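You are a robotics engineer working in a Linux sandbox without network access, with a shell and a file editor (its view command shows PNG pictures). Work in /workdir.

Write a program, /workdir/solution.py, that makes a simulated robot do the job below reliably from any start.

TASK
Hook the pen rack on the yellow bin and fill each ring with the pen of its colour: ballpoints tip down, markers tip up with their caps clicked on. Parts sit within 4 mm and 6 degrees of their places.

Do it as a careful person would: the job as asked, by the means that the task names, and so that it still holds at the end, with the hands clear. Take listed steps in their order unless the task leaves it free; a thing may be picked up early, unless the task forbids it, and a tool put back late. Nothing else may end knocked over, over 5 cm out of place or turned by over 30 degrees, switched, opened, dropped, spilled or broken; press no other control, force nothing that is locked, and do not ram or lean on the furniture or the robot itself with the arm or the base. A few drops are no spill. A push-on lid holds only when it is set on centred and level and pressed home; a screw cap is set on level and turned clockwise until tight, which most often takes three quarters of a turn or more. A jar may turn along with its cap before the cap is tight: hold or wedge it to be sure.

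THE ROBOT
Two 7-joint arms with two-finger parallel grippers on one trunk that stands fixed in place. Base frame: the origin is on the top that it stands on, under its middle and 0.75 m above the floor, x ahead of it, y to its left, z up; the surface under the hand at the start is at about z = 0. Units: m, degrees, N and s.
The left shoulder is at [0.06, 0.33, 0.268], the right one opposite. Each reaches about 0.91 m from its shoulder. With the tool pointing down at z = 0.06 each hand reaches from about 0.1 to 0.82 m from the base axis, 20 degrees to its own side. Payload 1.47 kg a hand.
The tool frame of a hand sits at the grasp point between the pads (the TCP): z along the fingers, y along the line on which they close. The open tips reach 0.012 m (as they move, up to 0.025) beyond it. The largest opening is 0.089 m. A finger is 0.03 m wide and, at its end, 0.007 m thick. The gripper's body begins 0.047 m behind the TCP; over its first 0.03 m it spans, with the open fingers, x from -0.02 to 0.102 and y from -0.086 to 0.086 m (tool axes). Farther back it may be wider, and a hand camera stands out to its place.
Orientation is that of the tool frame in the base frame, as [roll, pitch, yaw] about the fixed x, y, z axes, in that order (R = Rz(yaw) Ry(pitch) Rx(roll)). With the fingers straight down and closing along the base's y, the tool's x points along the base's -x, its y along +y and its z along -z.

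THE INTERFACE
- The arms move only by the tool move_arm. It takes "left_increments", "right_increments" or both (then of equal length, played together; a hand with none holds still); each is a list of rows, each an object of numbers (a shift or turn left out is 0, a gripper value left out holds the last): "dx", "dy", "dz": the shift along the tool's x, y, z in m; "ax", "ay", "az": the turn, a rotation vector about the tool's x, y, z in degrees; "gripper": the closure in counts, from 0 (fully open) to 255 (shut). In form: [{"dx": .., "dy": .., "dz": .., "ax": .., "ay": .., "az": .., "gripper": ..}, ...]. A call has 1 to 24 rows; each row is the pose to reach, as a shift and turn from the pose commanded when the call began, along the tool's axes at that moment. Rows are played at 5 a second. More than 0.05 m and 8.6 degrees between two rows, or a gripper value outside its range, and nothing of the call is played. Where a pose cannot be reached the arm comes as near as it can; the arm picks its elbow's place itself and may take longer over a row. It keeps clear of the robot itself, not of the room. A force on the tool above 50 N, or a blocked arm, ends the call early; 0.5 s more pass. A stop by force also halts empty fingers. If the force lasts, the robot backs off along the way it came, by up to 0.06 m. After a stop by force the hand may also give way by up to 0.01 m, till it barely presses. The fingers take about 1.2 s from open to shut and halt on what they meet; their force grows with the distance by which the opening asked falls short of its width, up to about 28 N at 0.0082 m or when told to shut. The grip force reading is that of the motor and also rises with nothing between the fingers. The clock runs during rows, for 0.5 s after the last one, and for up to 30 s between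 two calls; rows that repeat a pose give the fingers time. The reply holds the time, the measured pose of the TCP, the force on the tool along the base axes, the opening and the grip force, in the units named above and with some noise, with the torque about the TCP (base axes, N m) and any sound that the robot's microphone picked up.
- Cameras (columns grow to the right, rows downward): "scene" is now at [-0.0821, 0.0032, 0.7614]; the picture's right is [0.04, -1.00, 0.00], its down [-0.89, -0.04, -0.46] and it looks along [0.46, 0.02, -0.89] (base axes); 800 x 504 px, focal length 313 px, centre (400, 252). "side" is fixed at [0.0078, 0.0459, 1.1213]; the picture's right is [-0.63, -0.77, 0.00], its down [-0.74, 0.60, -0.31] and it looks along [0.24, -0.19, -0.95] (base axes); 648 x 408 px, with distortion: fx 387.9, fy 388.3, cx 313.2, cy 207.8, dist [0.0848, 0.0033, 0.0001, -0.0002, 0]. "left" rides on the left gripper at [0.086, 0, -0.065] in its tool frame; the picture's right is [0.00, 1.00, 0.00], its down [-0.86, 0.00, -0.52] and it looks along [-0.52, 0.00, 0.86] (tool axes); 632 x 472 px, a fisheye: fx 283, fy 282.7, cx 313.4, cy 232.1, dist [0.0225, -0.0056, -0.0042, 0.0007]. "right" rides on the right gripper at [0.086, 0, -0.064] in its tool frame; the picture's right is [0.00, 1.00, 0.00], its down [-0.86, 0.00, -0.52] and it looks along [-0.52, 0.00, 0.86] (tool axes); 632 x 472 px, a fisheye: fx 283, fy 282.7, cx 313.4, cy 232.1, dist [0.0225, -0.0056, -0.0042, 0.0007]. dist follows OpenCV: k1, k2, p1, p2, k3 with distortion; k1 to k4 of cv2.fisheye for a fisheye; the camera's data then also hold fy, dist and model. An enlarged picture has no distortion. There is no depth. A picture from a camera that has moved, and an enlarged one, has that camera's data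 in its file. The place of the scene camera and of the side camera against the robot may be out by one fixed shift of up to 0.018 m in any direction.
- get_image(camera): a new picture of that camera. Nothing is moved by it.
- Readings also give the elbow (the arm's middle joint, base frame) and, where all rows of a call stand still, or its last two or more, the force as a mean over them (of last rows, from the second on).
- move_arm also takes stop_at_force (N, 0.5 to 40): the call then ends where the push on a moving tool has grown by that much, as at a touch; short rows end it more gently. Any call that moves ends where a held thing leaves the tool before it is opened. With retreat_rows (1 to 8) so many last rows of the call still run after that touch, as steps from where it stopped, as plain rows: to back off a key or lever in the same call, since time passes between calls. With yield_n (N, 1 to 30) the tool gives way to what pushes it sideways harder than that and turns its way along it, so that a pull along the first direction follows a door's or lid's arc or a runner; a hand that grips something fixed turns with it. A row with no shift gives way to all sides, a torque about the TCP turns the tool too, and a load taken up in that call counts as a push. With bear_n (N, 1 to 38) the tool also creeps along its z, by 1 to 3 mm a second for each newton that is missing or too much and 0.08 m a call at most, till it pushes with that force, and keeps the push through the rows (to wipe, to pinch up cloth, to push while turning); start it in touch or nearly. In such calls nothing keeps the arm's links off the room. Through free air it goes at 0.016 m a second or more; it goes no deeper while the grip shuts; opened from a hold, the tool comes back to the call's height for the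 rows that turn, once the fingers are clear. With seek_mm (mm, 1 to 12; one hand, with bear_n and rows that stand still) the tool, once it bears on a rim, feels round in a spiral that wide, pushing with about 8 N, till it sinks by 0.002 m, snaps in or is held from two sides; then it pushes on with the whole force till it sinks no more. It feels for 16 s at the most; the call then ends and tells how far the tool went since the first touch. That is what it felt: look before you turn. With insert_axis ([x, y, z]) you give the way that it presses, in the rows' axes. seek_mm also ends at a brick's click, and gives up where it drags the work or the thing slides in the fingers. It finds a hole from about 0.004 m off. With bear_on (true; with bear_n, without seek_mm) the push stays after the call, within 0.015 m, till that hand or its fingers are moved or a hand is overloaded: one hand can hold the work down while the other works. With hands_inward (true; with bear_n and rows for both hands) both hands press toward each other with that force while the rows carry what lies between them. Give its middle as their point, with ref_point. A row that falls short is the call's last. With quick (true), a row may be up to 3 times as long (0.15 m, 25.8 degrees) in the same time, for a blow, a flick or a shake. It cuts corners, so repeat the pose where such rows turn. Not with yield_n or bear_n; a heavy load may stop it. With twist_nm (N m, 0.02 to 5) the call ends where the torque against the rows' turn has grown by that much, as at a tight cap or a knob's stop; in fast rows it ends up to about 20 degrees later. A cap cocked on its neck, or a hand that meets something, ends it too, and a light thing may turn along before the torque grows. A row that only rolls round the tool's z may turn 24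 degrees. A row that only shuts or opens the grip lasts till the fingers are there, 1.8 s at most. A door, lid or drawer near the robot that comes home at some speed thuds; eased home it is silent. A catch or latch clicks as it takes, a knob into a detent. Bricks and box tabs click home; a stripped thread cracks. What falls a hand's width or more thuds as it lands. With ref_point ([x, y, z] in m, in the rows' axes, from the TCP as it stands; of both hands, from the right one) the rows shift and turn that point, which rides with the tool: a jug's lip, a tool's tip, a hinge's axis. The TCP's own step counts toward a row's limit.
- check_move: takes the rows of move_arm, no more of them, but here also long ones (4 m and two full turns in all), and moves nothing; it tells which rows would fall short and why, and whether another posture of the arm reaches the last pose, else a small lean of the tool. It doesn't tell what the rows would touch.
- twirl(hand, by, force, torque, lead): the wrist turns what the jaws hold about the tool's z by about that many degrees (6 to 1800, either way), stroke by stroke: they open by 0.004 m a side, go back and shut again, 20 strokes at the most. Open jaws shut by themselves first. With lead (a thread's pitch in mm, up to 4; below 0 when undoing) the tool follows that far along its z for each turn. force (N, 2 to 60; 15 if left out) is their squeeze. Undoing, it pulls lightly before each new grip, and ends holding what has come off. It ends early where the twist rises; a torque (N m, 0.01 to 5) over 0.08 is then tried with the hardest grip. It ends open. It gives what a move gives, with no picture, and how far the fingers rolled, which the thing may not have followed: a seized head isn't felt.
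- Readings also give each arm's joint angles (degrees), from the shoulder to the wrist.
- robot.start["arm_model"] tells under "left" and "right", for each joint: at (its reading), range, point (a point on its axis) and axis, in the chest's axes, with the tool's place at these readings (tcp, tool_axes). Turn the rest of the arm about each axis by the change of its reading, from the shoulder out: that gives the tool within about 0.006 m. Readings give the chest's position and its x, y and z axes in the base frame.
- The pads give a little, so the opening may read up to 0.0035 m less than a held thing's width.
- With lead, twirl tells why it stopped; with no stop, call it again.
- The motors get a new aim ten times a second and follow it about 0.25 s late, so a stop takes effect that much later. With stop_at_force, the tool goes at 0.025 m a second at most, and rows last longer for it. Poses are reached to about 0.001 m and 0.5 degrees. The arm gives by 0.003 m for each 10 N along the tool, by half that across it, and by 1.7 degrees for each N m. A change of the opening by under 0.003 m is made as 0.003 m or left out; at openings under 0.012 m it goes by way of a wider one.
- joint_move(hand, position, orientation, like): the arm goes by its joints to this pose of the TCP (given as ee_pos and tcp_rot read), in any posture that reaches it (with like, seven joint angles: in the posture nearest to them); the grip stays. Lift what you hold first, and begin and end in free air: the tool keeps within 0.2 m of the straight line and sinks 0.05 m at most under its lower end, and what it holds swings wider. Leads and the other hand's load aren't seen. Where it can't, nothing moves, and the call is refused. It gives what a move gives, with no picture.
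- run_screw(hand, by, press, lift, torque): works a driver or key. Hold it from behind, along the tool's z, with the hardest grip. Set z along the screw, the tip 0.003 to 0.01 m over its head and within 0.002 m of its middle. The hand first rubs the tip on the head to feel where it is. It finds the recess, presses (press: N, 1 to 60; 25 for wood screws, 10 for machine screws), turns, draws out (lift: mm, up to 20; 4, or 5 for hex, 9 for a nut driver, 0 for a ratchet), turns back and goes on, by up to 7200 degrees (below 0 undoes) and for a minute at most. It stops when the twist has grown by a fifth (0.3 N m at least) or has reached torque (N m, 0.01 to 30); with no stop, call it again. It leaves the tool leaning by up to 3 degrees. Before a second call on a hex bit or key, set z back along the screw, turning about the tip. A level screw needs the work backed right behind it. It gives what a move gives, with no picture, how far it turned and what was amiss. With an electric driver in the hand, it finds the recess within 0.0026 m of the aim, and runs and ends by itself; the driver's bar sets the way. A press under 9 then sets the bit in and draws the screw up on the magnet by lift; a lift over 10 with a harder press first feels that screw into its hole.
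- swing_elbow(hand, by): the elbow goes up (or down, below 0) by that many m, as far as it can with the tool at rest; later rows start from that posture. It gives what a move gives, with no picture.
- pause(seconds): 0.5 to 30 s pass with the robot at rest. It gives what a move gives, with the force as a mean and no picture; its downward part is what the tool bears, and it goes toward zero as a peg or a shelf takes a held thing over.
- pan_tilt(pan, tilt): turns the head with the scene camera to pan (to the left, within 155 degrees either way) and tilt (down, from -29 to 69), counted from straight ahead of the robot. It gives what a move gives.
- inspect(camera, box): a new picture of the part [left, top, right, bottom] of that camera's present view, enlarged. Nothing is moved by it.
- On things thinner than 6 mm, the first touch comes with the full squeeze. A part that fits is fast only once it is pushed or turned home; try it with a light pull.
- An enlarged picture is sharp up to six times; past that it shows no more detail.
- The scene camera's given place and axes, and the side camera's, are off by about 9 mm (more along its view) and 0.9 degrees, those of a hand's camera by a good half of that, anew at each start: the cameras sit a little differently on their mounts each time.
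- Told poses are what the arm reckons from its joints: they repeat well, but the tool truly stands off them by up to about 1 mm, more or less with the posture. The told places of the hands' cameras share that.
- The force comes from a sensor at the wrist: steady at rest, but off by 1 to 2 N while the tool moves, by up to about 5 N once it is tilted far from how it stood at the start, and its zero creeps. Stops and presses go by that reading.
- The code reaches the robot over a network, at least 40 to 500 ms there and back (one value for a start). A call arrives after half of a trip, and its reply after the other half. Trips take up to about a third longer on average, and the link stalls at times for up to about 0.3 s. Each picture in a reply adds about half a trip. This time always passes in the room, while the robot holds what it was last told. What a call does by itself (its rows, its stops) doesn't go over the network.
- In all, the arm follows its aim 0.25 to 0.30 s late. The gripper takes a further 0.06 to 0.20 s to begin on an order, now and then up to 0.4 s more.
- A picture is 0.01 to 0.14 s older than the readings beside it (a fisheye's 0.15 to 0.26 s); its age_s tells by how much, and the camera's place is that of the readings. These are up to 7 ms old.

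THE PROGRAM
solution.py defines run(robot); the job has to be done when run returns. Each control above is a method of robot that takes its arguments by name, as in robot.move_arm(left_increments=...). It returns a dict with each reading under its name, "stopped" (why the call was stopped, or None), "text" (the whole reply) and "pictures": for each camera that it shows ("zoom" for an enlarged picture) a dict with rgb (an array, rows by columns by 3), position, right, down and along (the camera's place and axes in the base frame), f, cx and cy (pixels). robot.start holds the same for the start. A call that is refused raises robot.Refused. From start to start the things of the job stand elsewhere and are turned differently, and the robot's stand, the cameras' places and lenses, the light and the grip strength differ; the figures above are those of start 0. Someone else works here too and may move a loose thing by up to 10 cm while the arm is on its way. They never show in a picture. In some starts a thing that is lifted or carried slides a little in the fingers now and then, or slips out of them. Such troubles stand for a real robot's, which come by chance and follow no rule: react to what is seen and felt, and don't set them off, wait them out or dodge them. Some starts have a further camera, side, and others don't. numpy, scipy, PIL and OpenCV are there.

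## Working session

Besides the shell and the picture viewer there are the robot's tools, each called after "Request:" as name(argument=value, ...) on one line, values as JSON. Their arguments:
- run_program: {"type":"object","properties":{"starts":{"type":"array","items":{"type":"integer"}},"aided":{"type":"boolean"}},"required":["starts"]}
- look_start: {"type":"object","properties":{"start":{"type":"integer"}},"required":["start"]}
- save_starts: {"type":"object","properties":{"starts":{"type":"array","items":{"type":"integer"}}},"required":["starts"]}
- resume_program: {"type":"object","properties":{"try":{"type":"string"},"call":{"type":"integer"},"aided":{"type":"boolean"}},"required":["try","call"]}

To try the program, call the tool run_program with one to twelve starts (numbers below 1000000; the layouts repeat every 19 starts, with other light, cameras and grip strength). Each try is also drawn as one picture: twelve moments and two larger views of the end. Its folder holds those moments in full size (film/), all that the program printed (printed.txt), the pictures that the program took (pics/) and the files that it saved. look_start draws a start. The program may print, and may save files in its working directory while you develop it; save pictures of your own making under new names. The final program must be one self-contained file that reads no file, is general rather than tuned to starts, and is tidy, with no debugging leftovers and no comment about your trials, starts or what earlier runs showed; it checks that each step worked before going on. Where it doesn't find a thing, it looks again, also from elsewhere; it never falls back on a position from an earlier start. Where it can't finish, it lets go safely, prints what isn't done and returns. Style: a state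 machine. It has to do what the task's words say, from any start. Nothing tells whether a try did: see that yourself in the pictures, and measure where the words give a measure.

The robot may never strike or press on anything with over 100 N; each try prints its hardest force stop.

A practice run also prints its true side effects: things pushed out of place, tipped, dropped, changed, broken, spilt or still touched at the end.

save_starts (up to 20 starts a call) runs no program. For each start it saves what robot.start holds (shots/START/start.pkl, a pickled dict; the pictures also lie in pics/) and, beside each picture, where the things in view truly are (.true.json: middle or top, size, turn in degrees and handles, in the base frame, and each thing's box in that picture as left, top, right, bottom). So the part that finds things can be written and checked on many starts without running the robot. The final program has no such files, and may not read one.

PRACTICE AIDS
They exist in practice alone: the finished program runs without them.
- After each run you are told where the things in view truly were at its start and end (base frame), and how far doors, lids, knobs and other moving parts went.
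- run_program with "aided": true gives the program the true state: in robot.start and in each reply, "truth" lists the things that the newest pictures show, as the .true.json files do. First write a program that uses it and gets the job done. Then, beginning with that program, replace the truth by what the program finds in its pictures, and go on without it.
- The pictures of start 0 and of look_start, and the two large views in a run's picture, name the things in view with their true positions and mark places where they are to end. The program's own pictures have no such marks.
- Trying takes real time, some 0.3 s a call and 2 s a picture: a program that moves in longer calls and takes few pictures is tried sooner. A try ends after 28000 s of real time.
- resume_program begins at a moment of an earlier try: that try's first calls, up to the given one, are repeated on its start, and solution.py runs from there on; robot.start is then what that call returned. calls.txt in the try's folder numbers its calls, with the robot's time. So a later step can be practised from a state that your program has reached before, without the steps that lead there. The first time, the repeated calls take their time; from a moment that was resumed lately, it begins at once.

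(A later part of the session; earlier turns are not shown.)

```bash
        trace("rack", place, found, share)
        if found < 0.45 or share < 0.25:
            return False
        self.rack, self.bin = place, place @ inverse(Rack.seat)
        return True

    def fit_hold(self, picture, doubts=(0, 0.0005, 0, 0.4, 0, 0.4), reach=0.002):
        """Measure how the thing lies in the fingers; gives whether that has changed much."""
        self.check_hold()
        tool = self.body.pose(self.hand)
        pads = inverse(self.held) @ pose([0, 0, 0.018])
        place, found = fit([self.showing(picture, self.thing.name)], self.thing.outline, tool @ self.held, doubts, reach, pads)
        distance, angle = gap(tool @ self.held @ pads, place @ pads)
        trace("hold", inverse(self.held @ pads) @ inverse(tool) @ place @ pads, found)
        if found > 0.5:
            self.held = inverse(tool) @ place
        return found > 0.5 and (distance > 0.005 or angle > 5)

    def fit_rest(self, picture, guess):
        """How the thing rests, and how well that fits. Of a lying thing's two ways round, the outline decides."""
        middle, upright = carry(guess, self.thing.middle), is_upright(guess)
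        yaws = (0,) if upright or self.thing.name == "rack" else (0, 180)
        guesses = [level_pose(*middle, yaw) @ pose(-middle) @ guess for yaw in yaws]
        fits = [fit([picture], self.thing.outline, guess, (0.005, 0.004, 0, 0, 0, 0 if upright else 3), 0.01, inverse(guess) @ pose(middle) if upright else pose(self.thing.middle))
                for guess in guesses]
        trace("rest", *[part for result in fits for part in result])
        return max(fits, key=lambda result: result[1])

    def check_hold(self):
        if abs(self.body.opening(self.hand) - self.thing.width + 0.001) > 0.003:
            raise Trouble("it is not in the fingers")

    def held_pose(self):
        return self.body.pose(self.hand) @ self.held

    def home(self):
        """Where the present thing belongs."""
        if self.thing.name == "rack":
            return self.bin @ Rack.seat
        if is_cap(self.thing):
            return self.marker() @ pose([CAP_SEAT, 0, 0])
        return standing(self.hole() - UP * Rack.depth, self.azimuth)

    def hole(self):
        return carry(self.rack, Rack.holes[self.thing.name])

    def marker(self):
        return self.rack @ self.placed[self.thing.name.split()[0]]

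    # ------------------------------------------------------------ planning

    def path_home(self, azimuth, held):
        if self.thing.name == "rack":
            return hook_path(self.home(), held)
        return cap_path(self.marker(), azimuth, held) if is_cap(self.thing) else ring_path(self.hole(), azimuth, held)

    def deliveries(self, hand, held):
        """Plans to take the thing home if it is held so; each one's choice is its azimuth."""
        azimuths = [0] if self.thing.name == "rack" else bearing(self.rack[:3, 0]) + np.arange(0, 360, 15)
        paths = np.array([path + way_out(path[-1]) for path in (self.path_home(azimuth, held) for azimuth in azimuths)])
        roomy = np.flatnonzero(self.planner.room_for(paths[:, :-4], carry_balls(held, self.thing.balls)) > 0)
        plans = self.planner.plans(hand, paths[roomy], gripper_balls(self.thing.width + RELEASE_WIDER)) if len(roomy) else []
        return [plan._replace(choice=azimuths[roomy[plan.choice]]) for plan in plans]

    def transfers(self, rests):
        """The hands and grips that take the thing from one of these rests to its home, the easiest first."""
        options, transfers = [(rest, grip) for rest in rests for grip in grips_for(self.thing, rest)], []
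        for hand in HANDS:
            onward = {}
            for plan in self.planner.plans(hand, [pick_path(rest @ grip.tool) for rest, grip in options], gripper_balls(options[0][1].opening)):
                rest, grip = options[plan.choice]
                if grip.kind not in onward:
                    onward[grip.kind] = min((way.cost for way in self.deliveries(hand, inverse(grip.tool))), default=SET_DOWN_COST)
                transfers.append(Transfer(plan.cost + grip.cost + onward[grip.kind] + HAND_CHANGE_COST * (hand != self.hand), hand, rest, grip, plan.posture))
        return sorted(transfers, key=lambda transfer: transfer.cost)

    def grip_path(self, rest, grip):
        tool = rest @ grip.tool
        return pick_path(tool) + (drag_path(tool) if grip.kind == "pinch" else [])

    def drags(self, rest):
        """The hands and pinches that can draw the lying thing into the open, the easiest first."""
        grips = pinches_for(self.thing)
        plans = [plan for hand in HANDS for plan in self.planner.plans(hand, [self.grip_path(rest, grip) for grip in grips], gripper_balls(grips[0].opening))]
        return sorted((Transfer(plan.cost + grips[plan.choice].cost + HAND_CHANGE_COST * (plan.hand != self.hand), plan.hand, rest, grips[plan.choice], plan.posture)
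                       for plan in plans), key=lambda transfer: transfer.cost)

    def park(self, hand):
        if hand in self.away:
            self.planner.travel(hand, self.planner.parked[hand])
            self.away.remove(hand)

    def move(self, hand, posture):
        """Swing one arm to a posture, the other one being out of the way."""
        self.park(HANDS[hand == "left"])
        self.hand = hand
        self.away.add(hand)
        self.planner.travel(hand, posture)

    def look_from(self, poses):
        """A picture from whichever of the tool's poses is easiest to reach, if any is. A hand that holds a thing looks itself."""
        self.furnish()
        hands = HANDS if self.held is None else [self.hand]
        plans = [plan for hand in hands for plan in self.planner.plans(hand, [[tool] for tool in poses], self.planner.carried(hand))]
        if not plans:
            return None
        plan = min(plans, key=lambda plan: plan.cost + 2 * HAND_CHANGE_COST * (plan.hand != self.hand))
        self.move(plan.hand, plan.posture)
        return self.showing(self.eyes.look(plan.hand), None)

    def settle(self, target):
        """Glide to the target, and take up what the held thing's lower end still lacks."""
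        self.body.go(self.hand, target, rest=1)
        lack = (target @ self.held)[:3, 3] - self.held_pose()[:3, 3]
        self.body.go(self.hand, shifted(target, lack), rest=1)

    # ------------------------------------------------------------ states

    def survey(self):
        """Park the arms, and look the table over with the head and then with the nearer hand."""
        head = Picture(self.body.views["scene"])
        self.focus = head.eye - head.frame[:3, 2] * head.eye[2] / head.frame[2, 2]
        for hand, side in zip(HANDS, (1, -1)):
            shoulder = self.body.chains[hand].shoulder * [1, 1, 0]
            azimuth = side * np.clip(side * bearing(shoulder - self.focus) % 360, 80, 135)
            poses = [[pose(shoulder + 0.36 * heading(azimuth) + 0.42 * UP, fingers_down(azimuth + yaw))] for yaw in (0, 90, 180, 270)]
            self.planner.parked[hand] = self.planner.plans(hand, poses, gripper_balls(FULL_OPENING))[0].posture
        hands = sorted(HANDS, key=lambda hand: -np.linalg.norm(self.body.chains[hand].shoulder - self.focus))
        for hand in hands:
            calibrated = self.eyes.calibrate(hand, self.body.robot.start["pictures"][hand])
            self.park(hand)
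            if not calibrated:
                self.eyes.calibrate(hand, self.eyes.look(hand).data)
        self.table.note(self.eyes.look("scene"), self.things)
        return self.sweep

    def sweep(self):
        """Pass a camera along the near side of the bin, to find the bin and whatever stands tall behind it."""
        sighting = self.table.best("bin", 0.3)
        if sighting:
            self.focus = sighting.pose[:3, 3]
        self.hand = min(HANDS, key=lambda hand: np.linalg.norm(self.body.chains[hand].shoulder - self.focus))
        out, pictures = bearing(self.focus), []
        for aside in (-0.15, -0.05, 0.05, 0.15):
            picture = self.look_from([pose(self.focus - 0.13 * heading(out) + aside * heading(out + 90) + 0.36 * UP, fingers_down(out + 180, 10))])
            if picture:
                pictures.append(picture)
                self.table.note(picture, self.things)
        self.find_bin(pictures)
        tall = tall_points(pictures)
        tall = tall[~lies_on(tall, self.things["bin"], self.bin, 0.04)]
        rack = self.table.best("rack", 0.4)
        if rack:
            tall = tall[~lies_on(tall, self.things["rack"], rack.pose, 0.03)]
        self.focus = self.planner.seen_around = self.bin[:3, 3]
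        self.planner.tall = cKDTree(tall[:, :2]) if len(tall) else None
        return self.choose

    def choose(self):
        """Turn to the next thing, leaving out those that have nothing to go on."""
        self.thing = self.rest = None
        self.setbacks = self.looks = 0
        while self.todo and ("rack" in self.undone or self.todo[0].split()[0] in self.undone):
            self.undone.append(self.todo.pop(0))
        if not self.todo:
            return self.finish
        self.thing, self.focus = self.things[self.todo[0]], self.bin[:3, 3]
        return self.find

    def find(self):
        """Take the best sighting of the thing; without a good one, look from elsewhere and ask for less."""
        self.rest = None
        self.sighting = self.table.best(self.thing.name, SURE - 0.04 * self.looks)
        if self.sighting:
            return self.approach
        if self.looks >= MOST_LOOKS:
            print(f"{self.thing.name}: not found")
            return self.give_up
        self.looks += 1
        spot = self.table.next_to_see(self.focus)
        trace("look at", spot)
        picture = self.look_from([pose(spot + 0.33 * UP, fingers_down(yaw, -12)) for yaw in range(0, 360, 45)])
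        if picture:
            self.table.note(picture, self.todo)
        return self.find

    def approach(self):
        """Bring the hand that suits best over the sighting."""
        self.rest = self.sighting.pose
        self.furnish()
        lying = self.thing.name != "rack" and not is_upright(self.rest)
        transfers = self.transfers([self.rest]) or lying and self.drags(self.rest)
        trace("sighting", self.sighting.pose, self.sighting.worth, transfers and transfers[0]._replace(rest=None))
        if not transfers:
            self.table.doubt(self.thing.name, self.sighting)
            return self.find
        self.grip = transfers[0].grip
        self.move(transfers[0].hand, transfers[0].posture)
        return self.examine

    def examine(self):
        """Make sure from close by that it is the thing, measure how it rests and settle on a grip."""
        name, middle = self.thing.name, self.table.middle(self.thing.name, self.sighting)
        fresh = self.table.note(self.showing(self.eyes.look(self.hand), None), self.todo)[name]
        near = [sighting for sighting in fresh if np.linalg.norm(self.table.middle(name, sighting) - middle) < 0.04]
        found = 0
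        if near:
            self.rest, found = self.fit_rest(self.showing(self.eyes.look(self.hand, carry(near[0].pose, self.thing.surround)), None), near[0].pose)
            trace("match", near[0].match)
        if not near or min(found, near[0].match) < 0.6 - 0.08 * self.table.doubts(name, self.sighting):
            self.table.doubt(name, self.sighting)
            self.focus = middle
            return self.find
        self.table.confirm(self.thing, self.rest)
        self.furnish()
        grips = pinches_for(self.thing) if self.grip.kind == "pinch" else [grip for grip in grips_for(self.thing, self.rest) if grip.kind == self.grip.kind]
        paths = [[self.body.aims[self.hand]] + self.grip_path(self.rest, grip) for grip in grips]
        plans = self.planner.plans(self.hand, paths, gripper_balls(grips[0].opening), tries=1) if grips else []
        if not plans or np.linalg.norm(carry(self.rest, self.thing.middle) - middle) > 0.03:
            self.setbacks += 1
            return self.find if self.setbacks < MOST_SETBACKS else self.give_up
        self.grip = grips[min(plans, key=lambda plan: plan.cost + grips[plan.choice].cost).choice]
        trace("grip", self.grip, self.grip.tool)
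        return self.grasp

    def grasp(self):
        """Come down gently, feel for the table if the thing is flat on it, and shut the fingers."""
        body, hand = self.body, self.hand
        _, above, near, tool = pick_path(self.rest @ self.grip.tool)
        body.go(hand, above, opening=self.grip.opening)
        if self.thing.name == "rack" or is_upright(self.rest):
            body.go(hand, tool, stride=0.005, stop_at_force=6)
        else:
            body.go(hand, shifted(tool, (near - tool)[:3, 3] / 4 * [0.5, 0.5, 1]), stride=0.005, stop_at_force=6)
            body.glide(hand, shifted(tool, -UP * 0.005), stride=0.002, stop_at_force=3)
            level = body.pose(hand)[2, 3] - tool[2, 3] + TIP_GAP + fingertip_reach(self.thing.width) - fingertip_reach(self.grip.opening)
            trace("touch", level)
            if level > 0.003:
                raise Trouble("the fingers came down on something")
            self.rest, tool = shifted(self.rest, UP * level), shifted(tool, UP * level)
            body.go(hand, tool, rest=1)
        body.set_opening(hand, 0)
        self.check_hold()
        self.held = in_pads(tool, body.pose(hand), self.rest)
        self.table.vacate(self.thing, self.rest)
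        return self.drag if self.grip.kind == "pinch" else self.lift

    def drag(self):
        """Draw the pinched thing over the table into the open, and leave it there."""
        body, hand = self.body, self.hand
        drawn, above = drag_path(body.aims[hand])
        body.glide(hand, shifted(drawn, UP * 0.0005), stride=0.005, stop_at_force=6)
        self.leave(above)
        self.setbacks += 1
        return self.find

    def leave(self, above):
        """Let go of the thing on the table, and remember where."""
        self.table.confirm(self.thing, self.held_pose())
        self.held = None
        self.body.set_opening(self.hand, self.grip.opening)
        self.body.go(self.hand, above, stride=0.02)

    def lift(self):
        tool = self.body.aims[self.hand]
        self.vacated.setdefault(self.thing.name, self.rest)
        self.body.go(self.hand, shifted(tool, pick_path(tool)[0][:3, 3] - tool[:3, 3]), stride=0.02)
        self.check_hold()
        return self.bring

    def bring(self):
        """Carry the thing to where the camera sees its home."""
        self.furnish()
        plans = self.deliveries(self.hand, self.held)
        trace("deliveries", plans[:3])
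        if not plans:
            self.setbacks += 1
            return self.set_down
        self.azimuth = plans[0].choice
        self.move(self.hand, plans[0].posture)
        self.check_hold()
        return self.hook if self.thing.name == "rack" else self.press if is_cap(self.thing) else self.insert

    def set_down(self):
        """Lay the thing down where something lay before, if possible so that it can be taken home from there."""
        body, hand = self.body, self.hand
        self.furnish()
        tilt = pose((0, 0, 0), turn("z", -bearing(self.rest[:3, 1]) + 90)) @ pose(UP * self.rest[2, 3], self.rest[:3, :3])
        rests = [level_pose(*carry(place, self.things[name].middle)[:2], 0, bearing(place[:3, 1]) - 90 + yaw) @ pose(-carry(tilt, self.thing.middle) * [1, 1, 0]) @ tilt
                 for name, place in self.vacated.items() if name == self.thing.name or not is_cap(self.things[name])
                 for yaw in range(0, 360, 45 if name == "rack" else 180)]
        plans = self.planner.plans(hand, [pick_path(rest @ self.grip.tool) for rest in rests], gripper_balls(self.grip.opening))[:10]
        if not plans:
            raise Trouble("there is no place to put it down")
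        onward = self.transfers([rests[plan.choice] for plan in plans])
        plan = min(plans, key=lambda plan: plan.cost + next((way.cost for way in onward if way.rest is rests[plan.choice]), 2 * SET_DOWN_COST))
        trace("set down", rests[plan.choice], plan.cost, onward[:1])
        self.move(hand, plan.posture)
        view, above, _, tool = pick_path(rests[plan.choice] @ self.grip.tool)
        body.go(hand, above)
        body.glide(hand, shifted(tool, -UP * 0.004), stride=0.004, stop_at_force=3)
        self.check_hold()
        body.rise(hand, 0.001)
        self.leave(view)
        self.table.confirm(self.thing, rests[plan.choice])
        return self.find if self.setbacks < MOST_SETBACKS else self.give_up

    def relocate(self):
        """The bin is not where it was: look for it, or for the rack on it, from here and then from above."""
        self.setbacks += 1
        above = [pose(self.bin[:3, 3] + 0.1 * heading(yaw + 180) + 0.42 * UP, fingers_down(yaw)) for yaw in range(0, 360, 45)]
        for look in (lambda: self.showing(self.eyes.look(self.hand), None), lambda: self.look_from(above)):
            picture = look()
            if picture is None:
                continue
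            if self.thing.name == "rack":
                try:
                    self.find_bin([picture])
                    return self.bring
                except Trouble:
                    continue
            for sighting in PaintMap(picture).search(self.things["rack"]):
                if sighting.pose[2, 3] > 0.1 and self.fit_rack(picture, sighting.pose, 0.008):
                    return self.check if self.held is None else self.bring
        raise Trouble("the bin is not to be seen")

    def hook(self):
        """Lower the rack into the bin, draw it against the back wall and let it down over the rim."""
        body, hand = self.body, self.hand
        picture = self.eyes.look(hand)
        self.fit_hold(picture, (0.005, 0.001, 0.003, 0.4, 3, 0.4), 0.01)
        if not self.fit_bin(self.showing(picture, "bin")):
            return self.relocate
        seat = self.home() @ pose([0, (0, 0.0025, -0.0025, 0.005, -0.005)[self.setbacks % 5], 0])
        back = -0.004
        over, inside, drawn, eased, down = (seat @ pose([along, 0, up]) @ inverse(self.held) for along, up in
                                            ((0.009, 0.06), (0.009, 0.012), (back, 0.012), (back + 0.001, 0.012), (back + 0.001, -0.004)))
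        self.settle(over)
        body.go(hand, shifted(inside, body.aims[hand][:3, 3] - over[:3, 3]), stride=0.005, stop_at_force=5)
        body.go(hand, drawn, stride=0.003, rest=1)
        body.go(hand, eased, rest=1)
        body.glide(hand, down, stride=0.003, stop_at_force=5)
        self.check_hold()
        trace("height", self.held_pose()[2, 3] - seat[2, 3])
        if self.held_pose()[2, 3] - seat[2, 3] > 0.0025:
            raise Trouble("it did not go down on the bin")
        self.rack = seat @ pose([back, 0, 0])
        return self.let_go

    def insert(self):
        """Line the pen up over its ring and lower it; if it lands on the rim, feel for the hole."""
        body, hand = self.body, self.hand
        picture = self.eyes.look(hand, np.vstack([carry(self.held_pose(), self.thing.surround), carry(self.rack, Rack.surround)]))
        if not self.fit_rack(picture, self.rack, 0.008):
            return self.relocate
        if self.fit_hold(picture):
            self.setbacks += 1
            return self.bring
        for stop in self.path_home(self.azimuth, self.held)[1:4]:
            body.go(hand, stop)
        if not self.fit_rack(self.eyes.look(hand, self.hole() + circle(np.zeros(3), 0.07, 8)[:, :3]), self.rack, 0.003):
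            raise Trouble("its ring is not to be seen")
        self.settle(shifted(self.path_home(self.azimuth, self.held)[3], -UP * 0.003))
        body.glide(hand, shifted(body.aims[hand], -UP * (Rack.depth + HOVER + 0.002)), stride=0.003, stop_at_force=4)
        trace("depth", self.hole() - self.held_pose()[:3, 3])
        if self.hole()[2] - self.held_pose()[2, 3] < Rack.depth / 2:
            self.check_hold()
            body.play(hand, [{}] * 2, bear_n=4, seek_mm=4, insert_axis=(-body.pose(hand)[2, :3]).tolist())
            body.aims[hand] = body.pose(hand)
            trace("depth after seek", self.hole() - self.held_pose()[:3, 3])
        self.check_hold()
        if self.hole()[2] - self.held_pose()[2, 3] < Rack.depth / 2:
            raise Trouble("it did not go into its ring")
        return self.let_go

    def press(self):
        """Line the cap up over its marker's nib, and press harder and harder until it snaps on."""
        body, hand = self.body, self.hand
        marker = self.things[self.thing.name.split()[0]]
        for stop, doubt in ((0, 0.008), (1, 0.003)):
            body.go(hand, self.path_home(self.azimuth, self.held)[stop])
            picture = self.eyes.look(hand, np.vstack([carry(self.held_pose(), self.thing.surround), carry(self.rack, Rack.surround)]))
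            if not self.fit_rack(picture, self.rack, doubt):
                return self.relocate
            self.fit_hold(picture)
            place, found = fit([self.showing(picture, marker.name)], marker.outline, self.marker(), (0, 0.0007, 0.0007, 0, 2, 2), 0.008, pose([0.035, 0, 0]))
            trace("marker", place, found, carry(place, (0.136, 0, 0)))
            if found > 0.5:
                self.placed[marker.name] = inverse(self.rack) @ place
        self.settle(standing(carry(self.marker(), (marker.length, 0, 0)) + UP * 0.004, self.azimuth) @ inverse(self.held))
        home, idle = standing(self.home()[:3, 3], self.azimuth) @ inverse(self.held), body.force(hand)[2]
        for beyond in np.arange(0.009, 0.035, 0.003):
            reply = body.glide(hand, shifted(home, -UP * beyond), stride=0.003, stop_at_force=PRESS_FORCE)
            trace("pressed", self.held_pose()[:3, 3] - self.home()[:3, 3], body.force(hand), reply.get("heard"))
            if reply.get("heard") or body.force(hand)[2] - idle > PRESS_FORCE or self.held_pose()[2, 3] - self.home()[2, 3] > 0.012:
                break
        self.check_hold()
        if not reply.get("heard") and self.held_pose()[2, 3] - self.home()[2, 3] > 0.005:
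            raise Trouble("it did not go on its marker")
        body.glide(hand, shifted(home, UP * (body.pose(hand)[2, 3] - home[2, 3])), stride=0.005)
        return self.let_go

    def let_go(self):
        """Open the fingers a little and draw them off."""
        body, hand = self.body, self.hand
        body.rise(hand, 0.0005)
        body.set_opening(hand, self.thing.width + RELEASE_WIDER)
        self.held = None
        for stop, stride in zip(way_out(body.aims[hand]), (0.01, 0.03)):
            body.go(hand, stop, stride=stride)
        return self.check

    def check(self):
        """See that the thing sits where it belongs."""
        picture = self.eyes.look(self.hand)
        if self.thing.name == "rack":
            self.fit_bin(picture.behind(carry_balls(self.rack, Rack.balls)))
            place, found = fit([picture], self.thing.outline, self.rack, (0.005, 0.005, 0.005, 1, 1, 3), 0.01)
            self.rack = level_pose(*place[:2, 3], Rack.seat[2, 3], bearing(place[:3, 0]))
        elif self.fit_rack(picture, self.rack, 0.008):
            doubts = (0.002, 0.001, 0.001, 0, 2, 2)
            place, found = fit([self.showing(picture, self.thing.name)], self.thing.outline, self.home(), doubts, 0.006, pose([0.035, 0, 0]))
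        else:
            return self.relocate
        trace("check", inverse(self.home()) @ place, found)
        if found < 0.45 or gap(self.home(), place)[0] > 0.008:
            raise Trouble("it is not in its place")
        self.placed[self.todo.pop(0)] = np.eye(4) if self.thing.name == "rack" else inverse(self.rack) @ self.home()
        return self.choose

    def recover(self):
        """Rise clear, and go on from what is in the fingers."""
        body, hand = self.body, self.hand
        if self.thing is None:
            return self.report if self.setbacks >= 3 else self.finish if not self.todo else self.survey
        if self.held is None or body.opening(hand) < self.thing.width - 0.004:
            self.focus = body.pose(hand)[:3, 3]
            if self.held is not None:
                self.held = None
                self.table.forget(self.thing.name)
                self.looks = 0
            body.set_opening(hand, self.thing.width + OPEN_WIDER)
        if body.pose(hand)[2, 3] < 0.3:
            body.rise(hand, max(0.065, 0.16 - body.pose(hand)[2, 3]), stride=0.015)
        if self.setbacks >= MOST_SETBACKS:
            return self.give_up if self.held is None else self.set_down
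        return self.find if self.held is None else self.bring

    def give_up(self):
        self.undone.append(self.todo.pop(0))
        return self.choose

    def finish(self):
        self.furnish()
        for hand in HANDS:
            self.park(hand)
        return self.report

    def report(self):
        left = self.undone + self.todo
        print(f"Not done: {', '.join(left)}." if left else "The rack is on the bin and all pens are in it.")


def run(robot):
    job = Job(robot)
    job.run(job.survey)
EOF
python3 - <<'EOF'
s=open('src/f_things.py').read()
s=s.replace("    balls = np.array([(x, y, -0.028","    surround = np.array(list(itertools.product((-0.055, 0.052), (-0.078, 0.078), (0,))))\n    balls = np.array([(x, y, -0.028")
open('src/f_things.py','w').write(s)
s=open('dev/feas.py').read()
i=s.index("        J.choose(); J.find()"); j=s.index("        J.held=None; J.placed")
s=s[:i]+'''        J.choose(); J.find(); J.rest=J.sighting.pose; J.furnish(); tr=J.transfers([J.rest]); n=J.thing.name; tag=n[:3]+'C'*('cap' in n)
        if n=='rack': J.rack=J.bin@Rack.seat
        J.azimuth=0
        if not tr:
            pl=J.drags(J.rest) if 'cap' not in n else []
            out.append(f'{tag}:NONE'+','.join(f'{p.hand[0]}{np.degrees(np.arccos(-p.grip.tool[2,2])):.0f}/{p.cost:.1f}' for p in pl[:1]))
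        else:
            tr=tr[0]; o=f'{tag}:{tr.hand[0]}{tr.grip.kind}/{tr.cost:.1f}'
            try:
                J.move(tr.hand,tr.posture); J.held=inverse(tr.grip.tool); b.reading[tr.hand+'_gripper_width']=J.thing.width
                q,ok=b.chains[tr.hand].solve(shifted(J.rest@tr.grip.tool,UP*0.13),tr.posture[None]); b.swing(tr.hand,q[0]); J.swings-=1
                if J.bring().__name__=='set_down': o+='RELAY'
                elif n!='rack': o+=f'@{wrap(J.azimuth-bearing(J.rack[:3,0])):.0f}'
            except Trouble as e: o+=f'[{e}]'
            out.append(o)
'''+s[j:]
open('dev/feas.py','w').write(s)
EOF
(timeout 560 python3 dev/feas.py 0 7 8 11 > /tmp/f1.txt 2>&1 & timeout 560 python3 dev/feas.py 2 4 9 17 > /tmp/f2.txt 2>&1; wait); cat /tmp/f1.txt /tmp/f2.txt
```

```text
0 rac:l-90/1.3 bla:l0/1.5@120 tea:l22/2.7@-180 ora:r22/3.2@15 pur:r22/2.5@15 oraC:r0/0.8@-45 purC:r0/0.6@-30 red:l9/3.1[no free way for the left arm] whi:r16/4.8@15 blu:r9/1.7@0 cle:NONE 52 29
7 rac:r-90/1.4 bla:r12/2.3@0 tea:r22/2.5@0 ora:r22/3.7@15 pur:r22/1.6@0 oraC:r0/2.1@-45 purC:r0/0.4@-45 red:r0/2.6@15 whi:r9/1.0@0 blu:l0/6.8RELAY cle:NONE 42 18
8 rac:l90/1.2 bla:l0/4.5@-165 tea:l0/0.9@-150 ora:NONEl17/5.3 pur:l12/1.1@-180 oraC:l0/1.1@-30 purC:l0/0.3@-30 red:l9/1.1@15 whi:l0/5.8@0 blu:l9/0.8@-15 cle:NONE 39 17
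11 rac:l-90/1.2 bla:l0/1.7@150 tea:l22/3.1@-180 ora:NONE pur:r22/3.3@0 oraC:r0/0.6@-15 purC:r0/0.9@-105 red:r0/2.2@15 whi:r9/0.9@15 blu:r9/1.8@0 cle:NONE 45 14
2 rac:l90/1.4 bla:l12/1.1@165 tea:l22/3.0@-165 ora:l0/1.5@150 pur:l0/2.1@-180 oraC:r0/1.8@-15 purC:r0/0.3@-45 red:r0/2.1@15 whi:r16/1.4@0 blu:r0/2.2@0 cle:NONEl8/2.3 39 21
4 rac:l-90/1.3 bla:l0/1.3@150 tea:l12/3.1@-180 ora:l0/1.7@150 pur:l12/2.2@-180 oraC:r0/1.3@0 purC:NONE red:r0/1.2@15 whi:r9/1.0@15 blu:l0/7.2RELAY cle:r0/3.8@-15 51 18
9 rac:l90/1.3 bla:l12/1.2@150 tea:NONEl12/3.7 ora:l12/1.6@165 pur:l12/1.8@-180 oraC:l0/1.7@-90 purC:l0/0.7@-75 red:r0/2.1[no free way for the right arm] whi:r9/1.4@15 blu:l0/7.1RELAY cle:NONEl11/2.4 34 22
17 rac:r-90/1.2 bla:r12/1.3@-180 tea:NONEl22/3.1 ora:r0/1.2@150 pur:r12/1.2@-180 oraC:r0/1.3@-180 purC:r0/0.7@-165 red:r0/1.5@-60 whi:r16/2.5@-30 blu:r16/2.7@-30 cle:NONEr8/1.8 40 15
```

```bash
cd /workdir; ls; wc -l src/*.py; cat src/a_head.py src/b_arm.py
```

```text
dev
exp
pics
runs
shots
solution.py
src
start0
   89 src/a_head.py
  117 src/b_arm.py
  262 src/c_body.py
  124 src/d_fit.py
   45 src/e_eyes.py
  237 src/f_things.py
   92 src/g_table.py
   95 src/h_moves.py
  552 src/i_job.py
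 1613 total
"""Hook the pen rack on the yellow bin, stand each pen in the ring of its colour and cap the open markers."""
import copy
import itertools
import math
import time
from collections import Counter, namedtuple

import cv2
import numpy as np
from scipy.ndimage import gaussian_filter, gaussian_filter1d
from scipy.sparse.csgraph import dijkstra
from scipy.spatial import cKDTree
from scipy.spatial.transform import Rotation

HANDS = ("left", "right")
UP = np.array([0.0, 0.0, 1.0])


class Trouble(Exception):
    """A step did not work; the state machine decides how to go on."""


class Refusal(Trouble):
    """The robot refused a call, and nothing moved."""


# ---------------------------------------------------------------- geometry

def unit(vector):
    return np.asarray(vector, float) / np.linalg.norm(vector)


def heading(degrees):
    return np.array([math.cos(math.radians(degrees)), math.sin(math.radians(degrees)), 0.0])


def bearing(vector):
    return math.degrees(math.atan2(vector[1], vector[0]))


def wrap(degrees):
    return (degrees + 180) % 360 - 180


def turn(axis, degrees):
    return Rotation.from_euler(axis, degrees, degrees=True).as_matrix()


def pose(position, rotation=np.eye(3)):
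    matrix = np.eye(4)
    matrix[:3, :3], matrix[:3, 3] = rotation, position
    return matrix


def level_pose(x, y, z, yaw):
    return pose([x, y, z], turn("z", yaw))


def shifted(matrix, shift):
    return pose(matrix[:3, 3] + shift, matrix[:3, :3])


def carry(matrix, points):
    """Points given in the frame `matrix`, in the frame around it."""
    return np.asarray(points) @ matrix[:3, :3].T + matrix[:3, 3]


def carry_balls(matrix, balls):
    return np.c_[carry(matrix, balls[:, :3]), balls[:, 3]]


def inverse(matrix):
    return pose(-matrix[:3, :3].T @ matrix[:3, 3], matrix[:3, :3].T)


def gap(one, other):
    """Distance and angle between two poses."""
    angle = Rotation.from_matrix(one[:3, :3].T @ other[:3, :3]).magnitude()
    return np.linalg.norm(one[:3, 3] - other[:3, 3]), math.degrees(angle)


def fingers_down(yaw, lean=0.0):
    """Tool axes with the camera side toward `yaw` and the wrist leant that way by `lean`."""
    return turn("z", yaw) @ turn("y", lean) @ np.diag([1.0, -1.0, -1.0])


def standing(point, azimuth):
    """A frame on the point with its x axis up and its z axis toward the azimuth."""
    return pose(point, turn("z", azimuth + 180) @ turn("y", -90))


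# ---------------------------------------------------------------- the arms' shape and kinematics

def row_of_balls(start, end, radius, count):
    return [(*point, radius) for point in np.linspace(start, end, count)]


# Balls (x, y, z, radius) that fill each link of the right arm, from its shoulder, with all joints at zero.
# The left arm is its mirror image.
LINK_BALLS = {
    0: row_of_balls((0, 0, -0.25), (0, 0, -0.1), 0.056, 4),
    1: [(0, 0, -0.05, 0.052), (0, 0, 0, 0.052), (0, 0.04, 0, 0.052)],
    2: [(0, 0.092, 0, 0.054), (0, 0.1, 0.06, 0.048), (0, 0.07, 0.12, 0.05), (0, 0, 0.14, 0.052), (0, 0, 0.19, 0.048)],
    3: [(0.01, 0, 0.24, 0.048), (0.0525, 0, 0.293, 0.05), (0.0525, -0.04, 0.293, 0.048)],
    4: [(0.0525, -0.08, 0.293, 0.048), (0.015, -0.085, 0.335, 0.042), (-0.02, -0.05, 0.38, 0.044), (-0.025, 0, 0.42, 0.046)],
    5: [(-0.025, 0, 0.47, 0.044), (-0.025, 0.015, 0.52, 0.044), (-0.025, 0.045, 0.575, 0.04), (-0.025, 0.05, 0.6355, 0.046)],
    6: [(-0.025, -0.01, 0.6355, 0.046), (-0.065, -0.005, 0.6355, 0.044), (-0.101, 0, 0.635, 0.046), (-0.101, 0, 0.69, 0.046)],
}
# The gripper's body, its camera and its plug, in tool axes.
PALM_BALLS = ([(0, 0, -0.16, 0.046), (0.093, 0, -0.082, 0.021), (0.07, 0, -0.101, 0.011), (0.05, 0, -0.114, 0.011), (0.003, 0, -0.068, 0.024)]
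              + [(x, side * y, z, radius) for side in (-1, 1) for x, y, z, radius in
                 ((0.003, 0.028, -0.068, 0.024), (-0.008, 0.039, -0.058, 0.012), (0.014, 0.039, -0.058, 0.012), (0, 0.02, -0.095, 0.031),
                  (0, 0.011, -0.125, 0.037), (-0.043, 0.008, -0.095, 0.016), (-0.043, 0.008, -0.11, 0.016))])
# The mast that carries the head, in the base frame.
MAST_BALLS = np.array(row_of_balls((0, 0, 0.04), (-0.125, 0, 0.7), 0.025, 17) + row_of_balls((-0.07, 0, 0.08), (0.06, 0, 0.08), 0.028, 4)
                      + [(0, 0, 0.02, 0.045), (-0.1, 0, 0.77, 0.07)])
FULL_OPENING = 0.0888
CAMERA_MOUNT = pose([0.0864, 0.0, -0.0645], turn("y", -31.12) @ turn("z", 90))


def fingertip_reach(opening):
    """How far the tips stand beyond the TCP: the fingers swing on links."""
    return math.sqrt(0.055 ** 2 - (opening / 2 - 0.009) ** 2) - 0.030


def gripper_balls(opening):
    tip, half = fingertip_reach(opening), opening / 2
    balls = list(PALM_BALLS)
    for side in (-1, 1):
        balls += [(x, side * (half + 0.0035), tip - 0.004, 0.004) for x in (-0.011, 0, 0.011)]
        balls += [(x, side * (half + 0.007), tip - back, 0.008) for x in (-0.008, 0.008) for back in (0.017, 0.033)]
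        balls += [(0, side * (half + 0.014), tip - 0.05, 0.014), (0, side * (half + 0.037), tip - 0.067, 0.013)]
    return np.array(balls)


class Chain:
    """One arm's kinematics, for many postures (rows of seven radians) at once."""

    def __init__(self, model, chest):
        self.axes = np.array([unit(axis) for axis in model["axis"]])
        self.points = np.array(model["point"]) + chest
        self.known_at = np.radians(model["at"])
        self.low, self.high = (np.radians(model["range"]) + np.radians([6, -6])).T
        self.tool_then = pose(np.array(model["tcp"]) + chest, Rotation.from_matrix(np.array(model["tool_axes"]).T).as_matrix())
        self.shoulder = self.points[1]
        self.skew = np.array([np.cross(np.eye(3), axis) for axis in self.axes])
        upright = self.links(np.zeros((1, 7)))[0]
        self.ball_link = np.array([link for link, balls in LINK_BALLS.items() for _ in balls])
        balls = np.array([ball for balls in LINK_BALLS.values() for ball in balls]) * [1, np.sign(self.axes[0, 2]), 1, 1]
        self.ball_radii = balls[:, 3]
        self.ball_points = np.array([carry(inverse(upright[link]), self.shoulder + ball[:3]) for link, ball in zip(self.ball_link, balls)])

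    def links(self, postures):
        """How each link has moved since the model's posture: an array of postures x 8 x 4 x 4."""
        angles = (postures - self.known_at)[:, :, None, None]
        spins = np.eye(3) + np.sin(angles) * self.skew + (1 - np.cos(angles)) * (self.skew @ self.skew)
        moves = np.tile(np.eye(4), (len(postures), 8, 1, 1))
        moves[:, 1:, :3, :3] = spins
        moves[:, 1:, :3, 3] = self.points - np.einsum("njab,jb->nja", spins, self.points)
        for link in range(2, 8):
            moves[:, link] = moves[:, link - 1] @ moves[:, link]
        return moves

    def tool(self, postures):
        return self.links(postures)[:, 7] @ self.tool_then

    def balls(self, postures, tool_balls):
        """Middles (postures x balls x 3) and radii of the arm's balls, followed by those that ride on the tool."""
        moves = self.links(postures)
        own, tools = moves[:, self.ball_link], moves[:, 7] @ self.tool_then
        arm = np.einsum("nsab,sb->nsa", own[:, :, :3, :3], self.ball_points) + own[:, :, :3, 3]
        hand = np.einsum("nab,sb->nsa", tools[:, :3, :3], tool_balls[:, :3]) + tools[:, None, :3, 3]
        return np.concatenate([arm, hand], axis=1), np.r_[self.ball_radii, tool_balls[:, 3]]

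    def slopes(self, moves):
        """The tool's shift and (scaled) turn for each joint's turn: postures x 7 x 6."""
        axes = np.einsum("njab,jb->nja", moves[:, :7, :3, :3], self.axes)
        points = np.einsum("njab,jb->nja", moves[:, :7, :3, :3], self.points) + moves[:, :7, :3, 3]
        tcp = (moves[:, 7] @ self.tool_then)[:, None, :3, 3]
        return np.concatenate([np.cross(axes, tcp - points), 0.25 * axes], axis=2)

    def awkwardness(self, postures):
        """Zero for an easy posture; grows toward a joint's limit or a singular posture."""
        to_limit = np.minimum(postures - self.low, self.high - postures)
        weakest = np.linalg.svd(self.slopes(self.links(postures)), compute_uv=False)[:, -1]
        return (np.maximum(0, 1 - to_limit / 0.35) ** 2).sum(axis=1) + 3 * np.maximum(0, 1 - weakest / 0.07) ** 2

    def solve(self, targets, seeds, rounds=40):
        """Postures near the seeds that put the tool at the targets, and which of them do."""
        postures = np.clip(seeds, self.low, self.high)
        targets = np.broadcast_to(targets, (len(postures), 4, 4))
        solved = np.zeros(len(postures), bool)
        for _ in range(rounds):
            open_rows = np.flatnonzero(~solved)
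            if not len(open_rows):
                break
            moves = self.links(postures[open_rows])
            tools, wanted = moves[:, 7] @ self.tool_then, targets[open_rows]
            twist = Rotation.from_matrix(wanted[:, :3, :3] @ tools[:, :3, :3].transpose(0, 2, 1)).as_rotvec()
            miss = np.c_[wanted[:, :3, 3] - tools[:, :3, 3], 0.25 * twist]
            solved[open_rows] = np.linalg.norm(miss, axis=1) < 5e-4
            slopes = self.slopes(moves)
            step = (slopes @ np.linalg.solve(slopes.transpose(0, 2, 1) @ slopes + 4e-4 * np.eye(6), miss[:, :, None]))[:, :, 0]
            step /= np.maximum(1, np.abs(step).max(axis=1, keepdims=True) / 0.5)
            postures[open_rows] = np.clip(postures[open_rows] + step, self.low, self.high)
        return postures, solved
```

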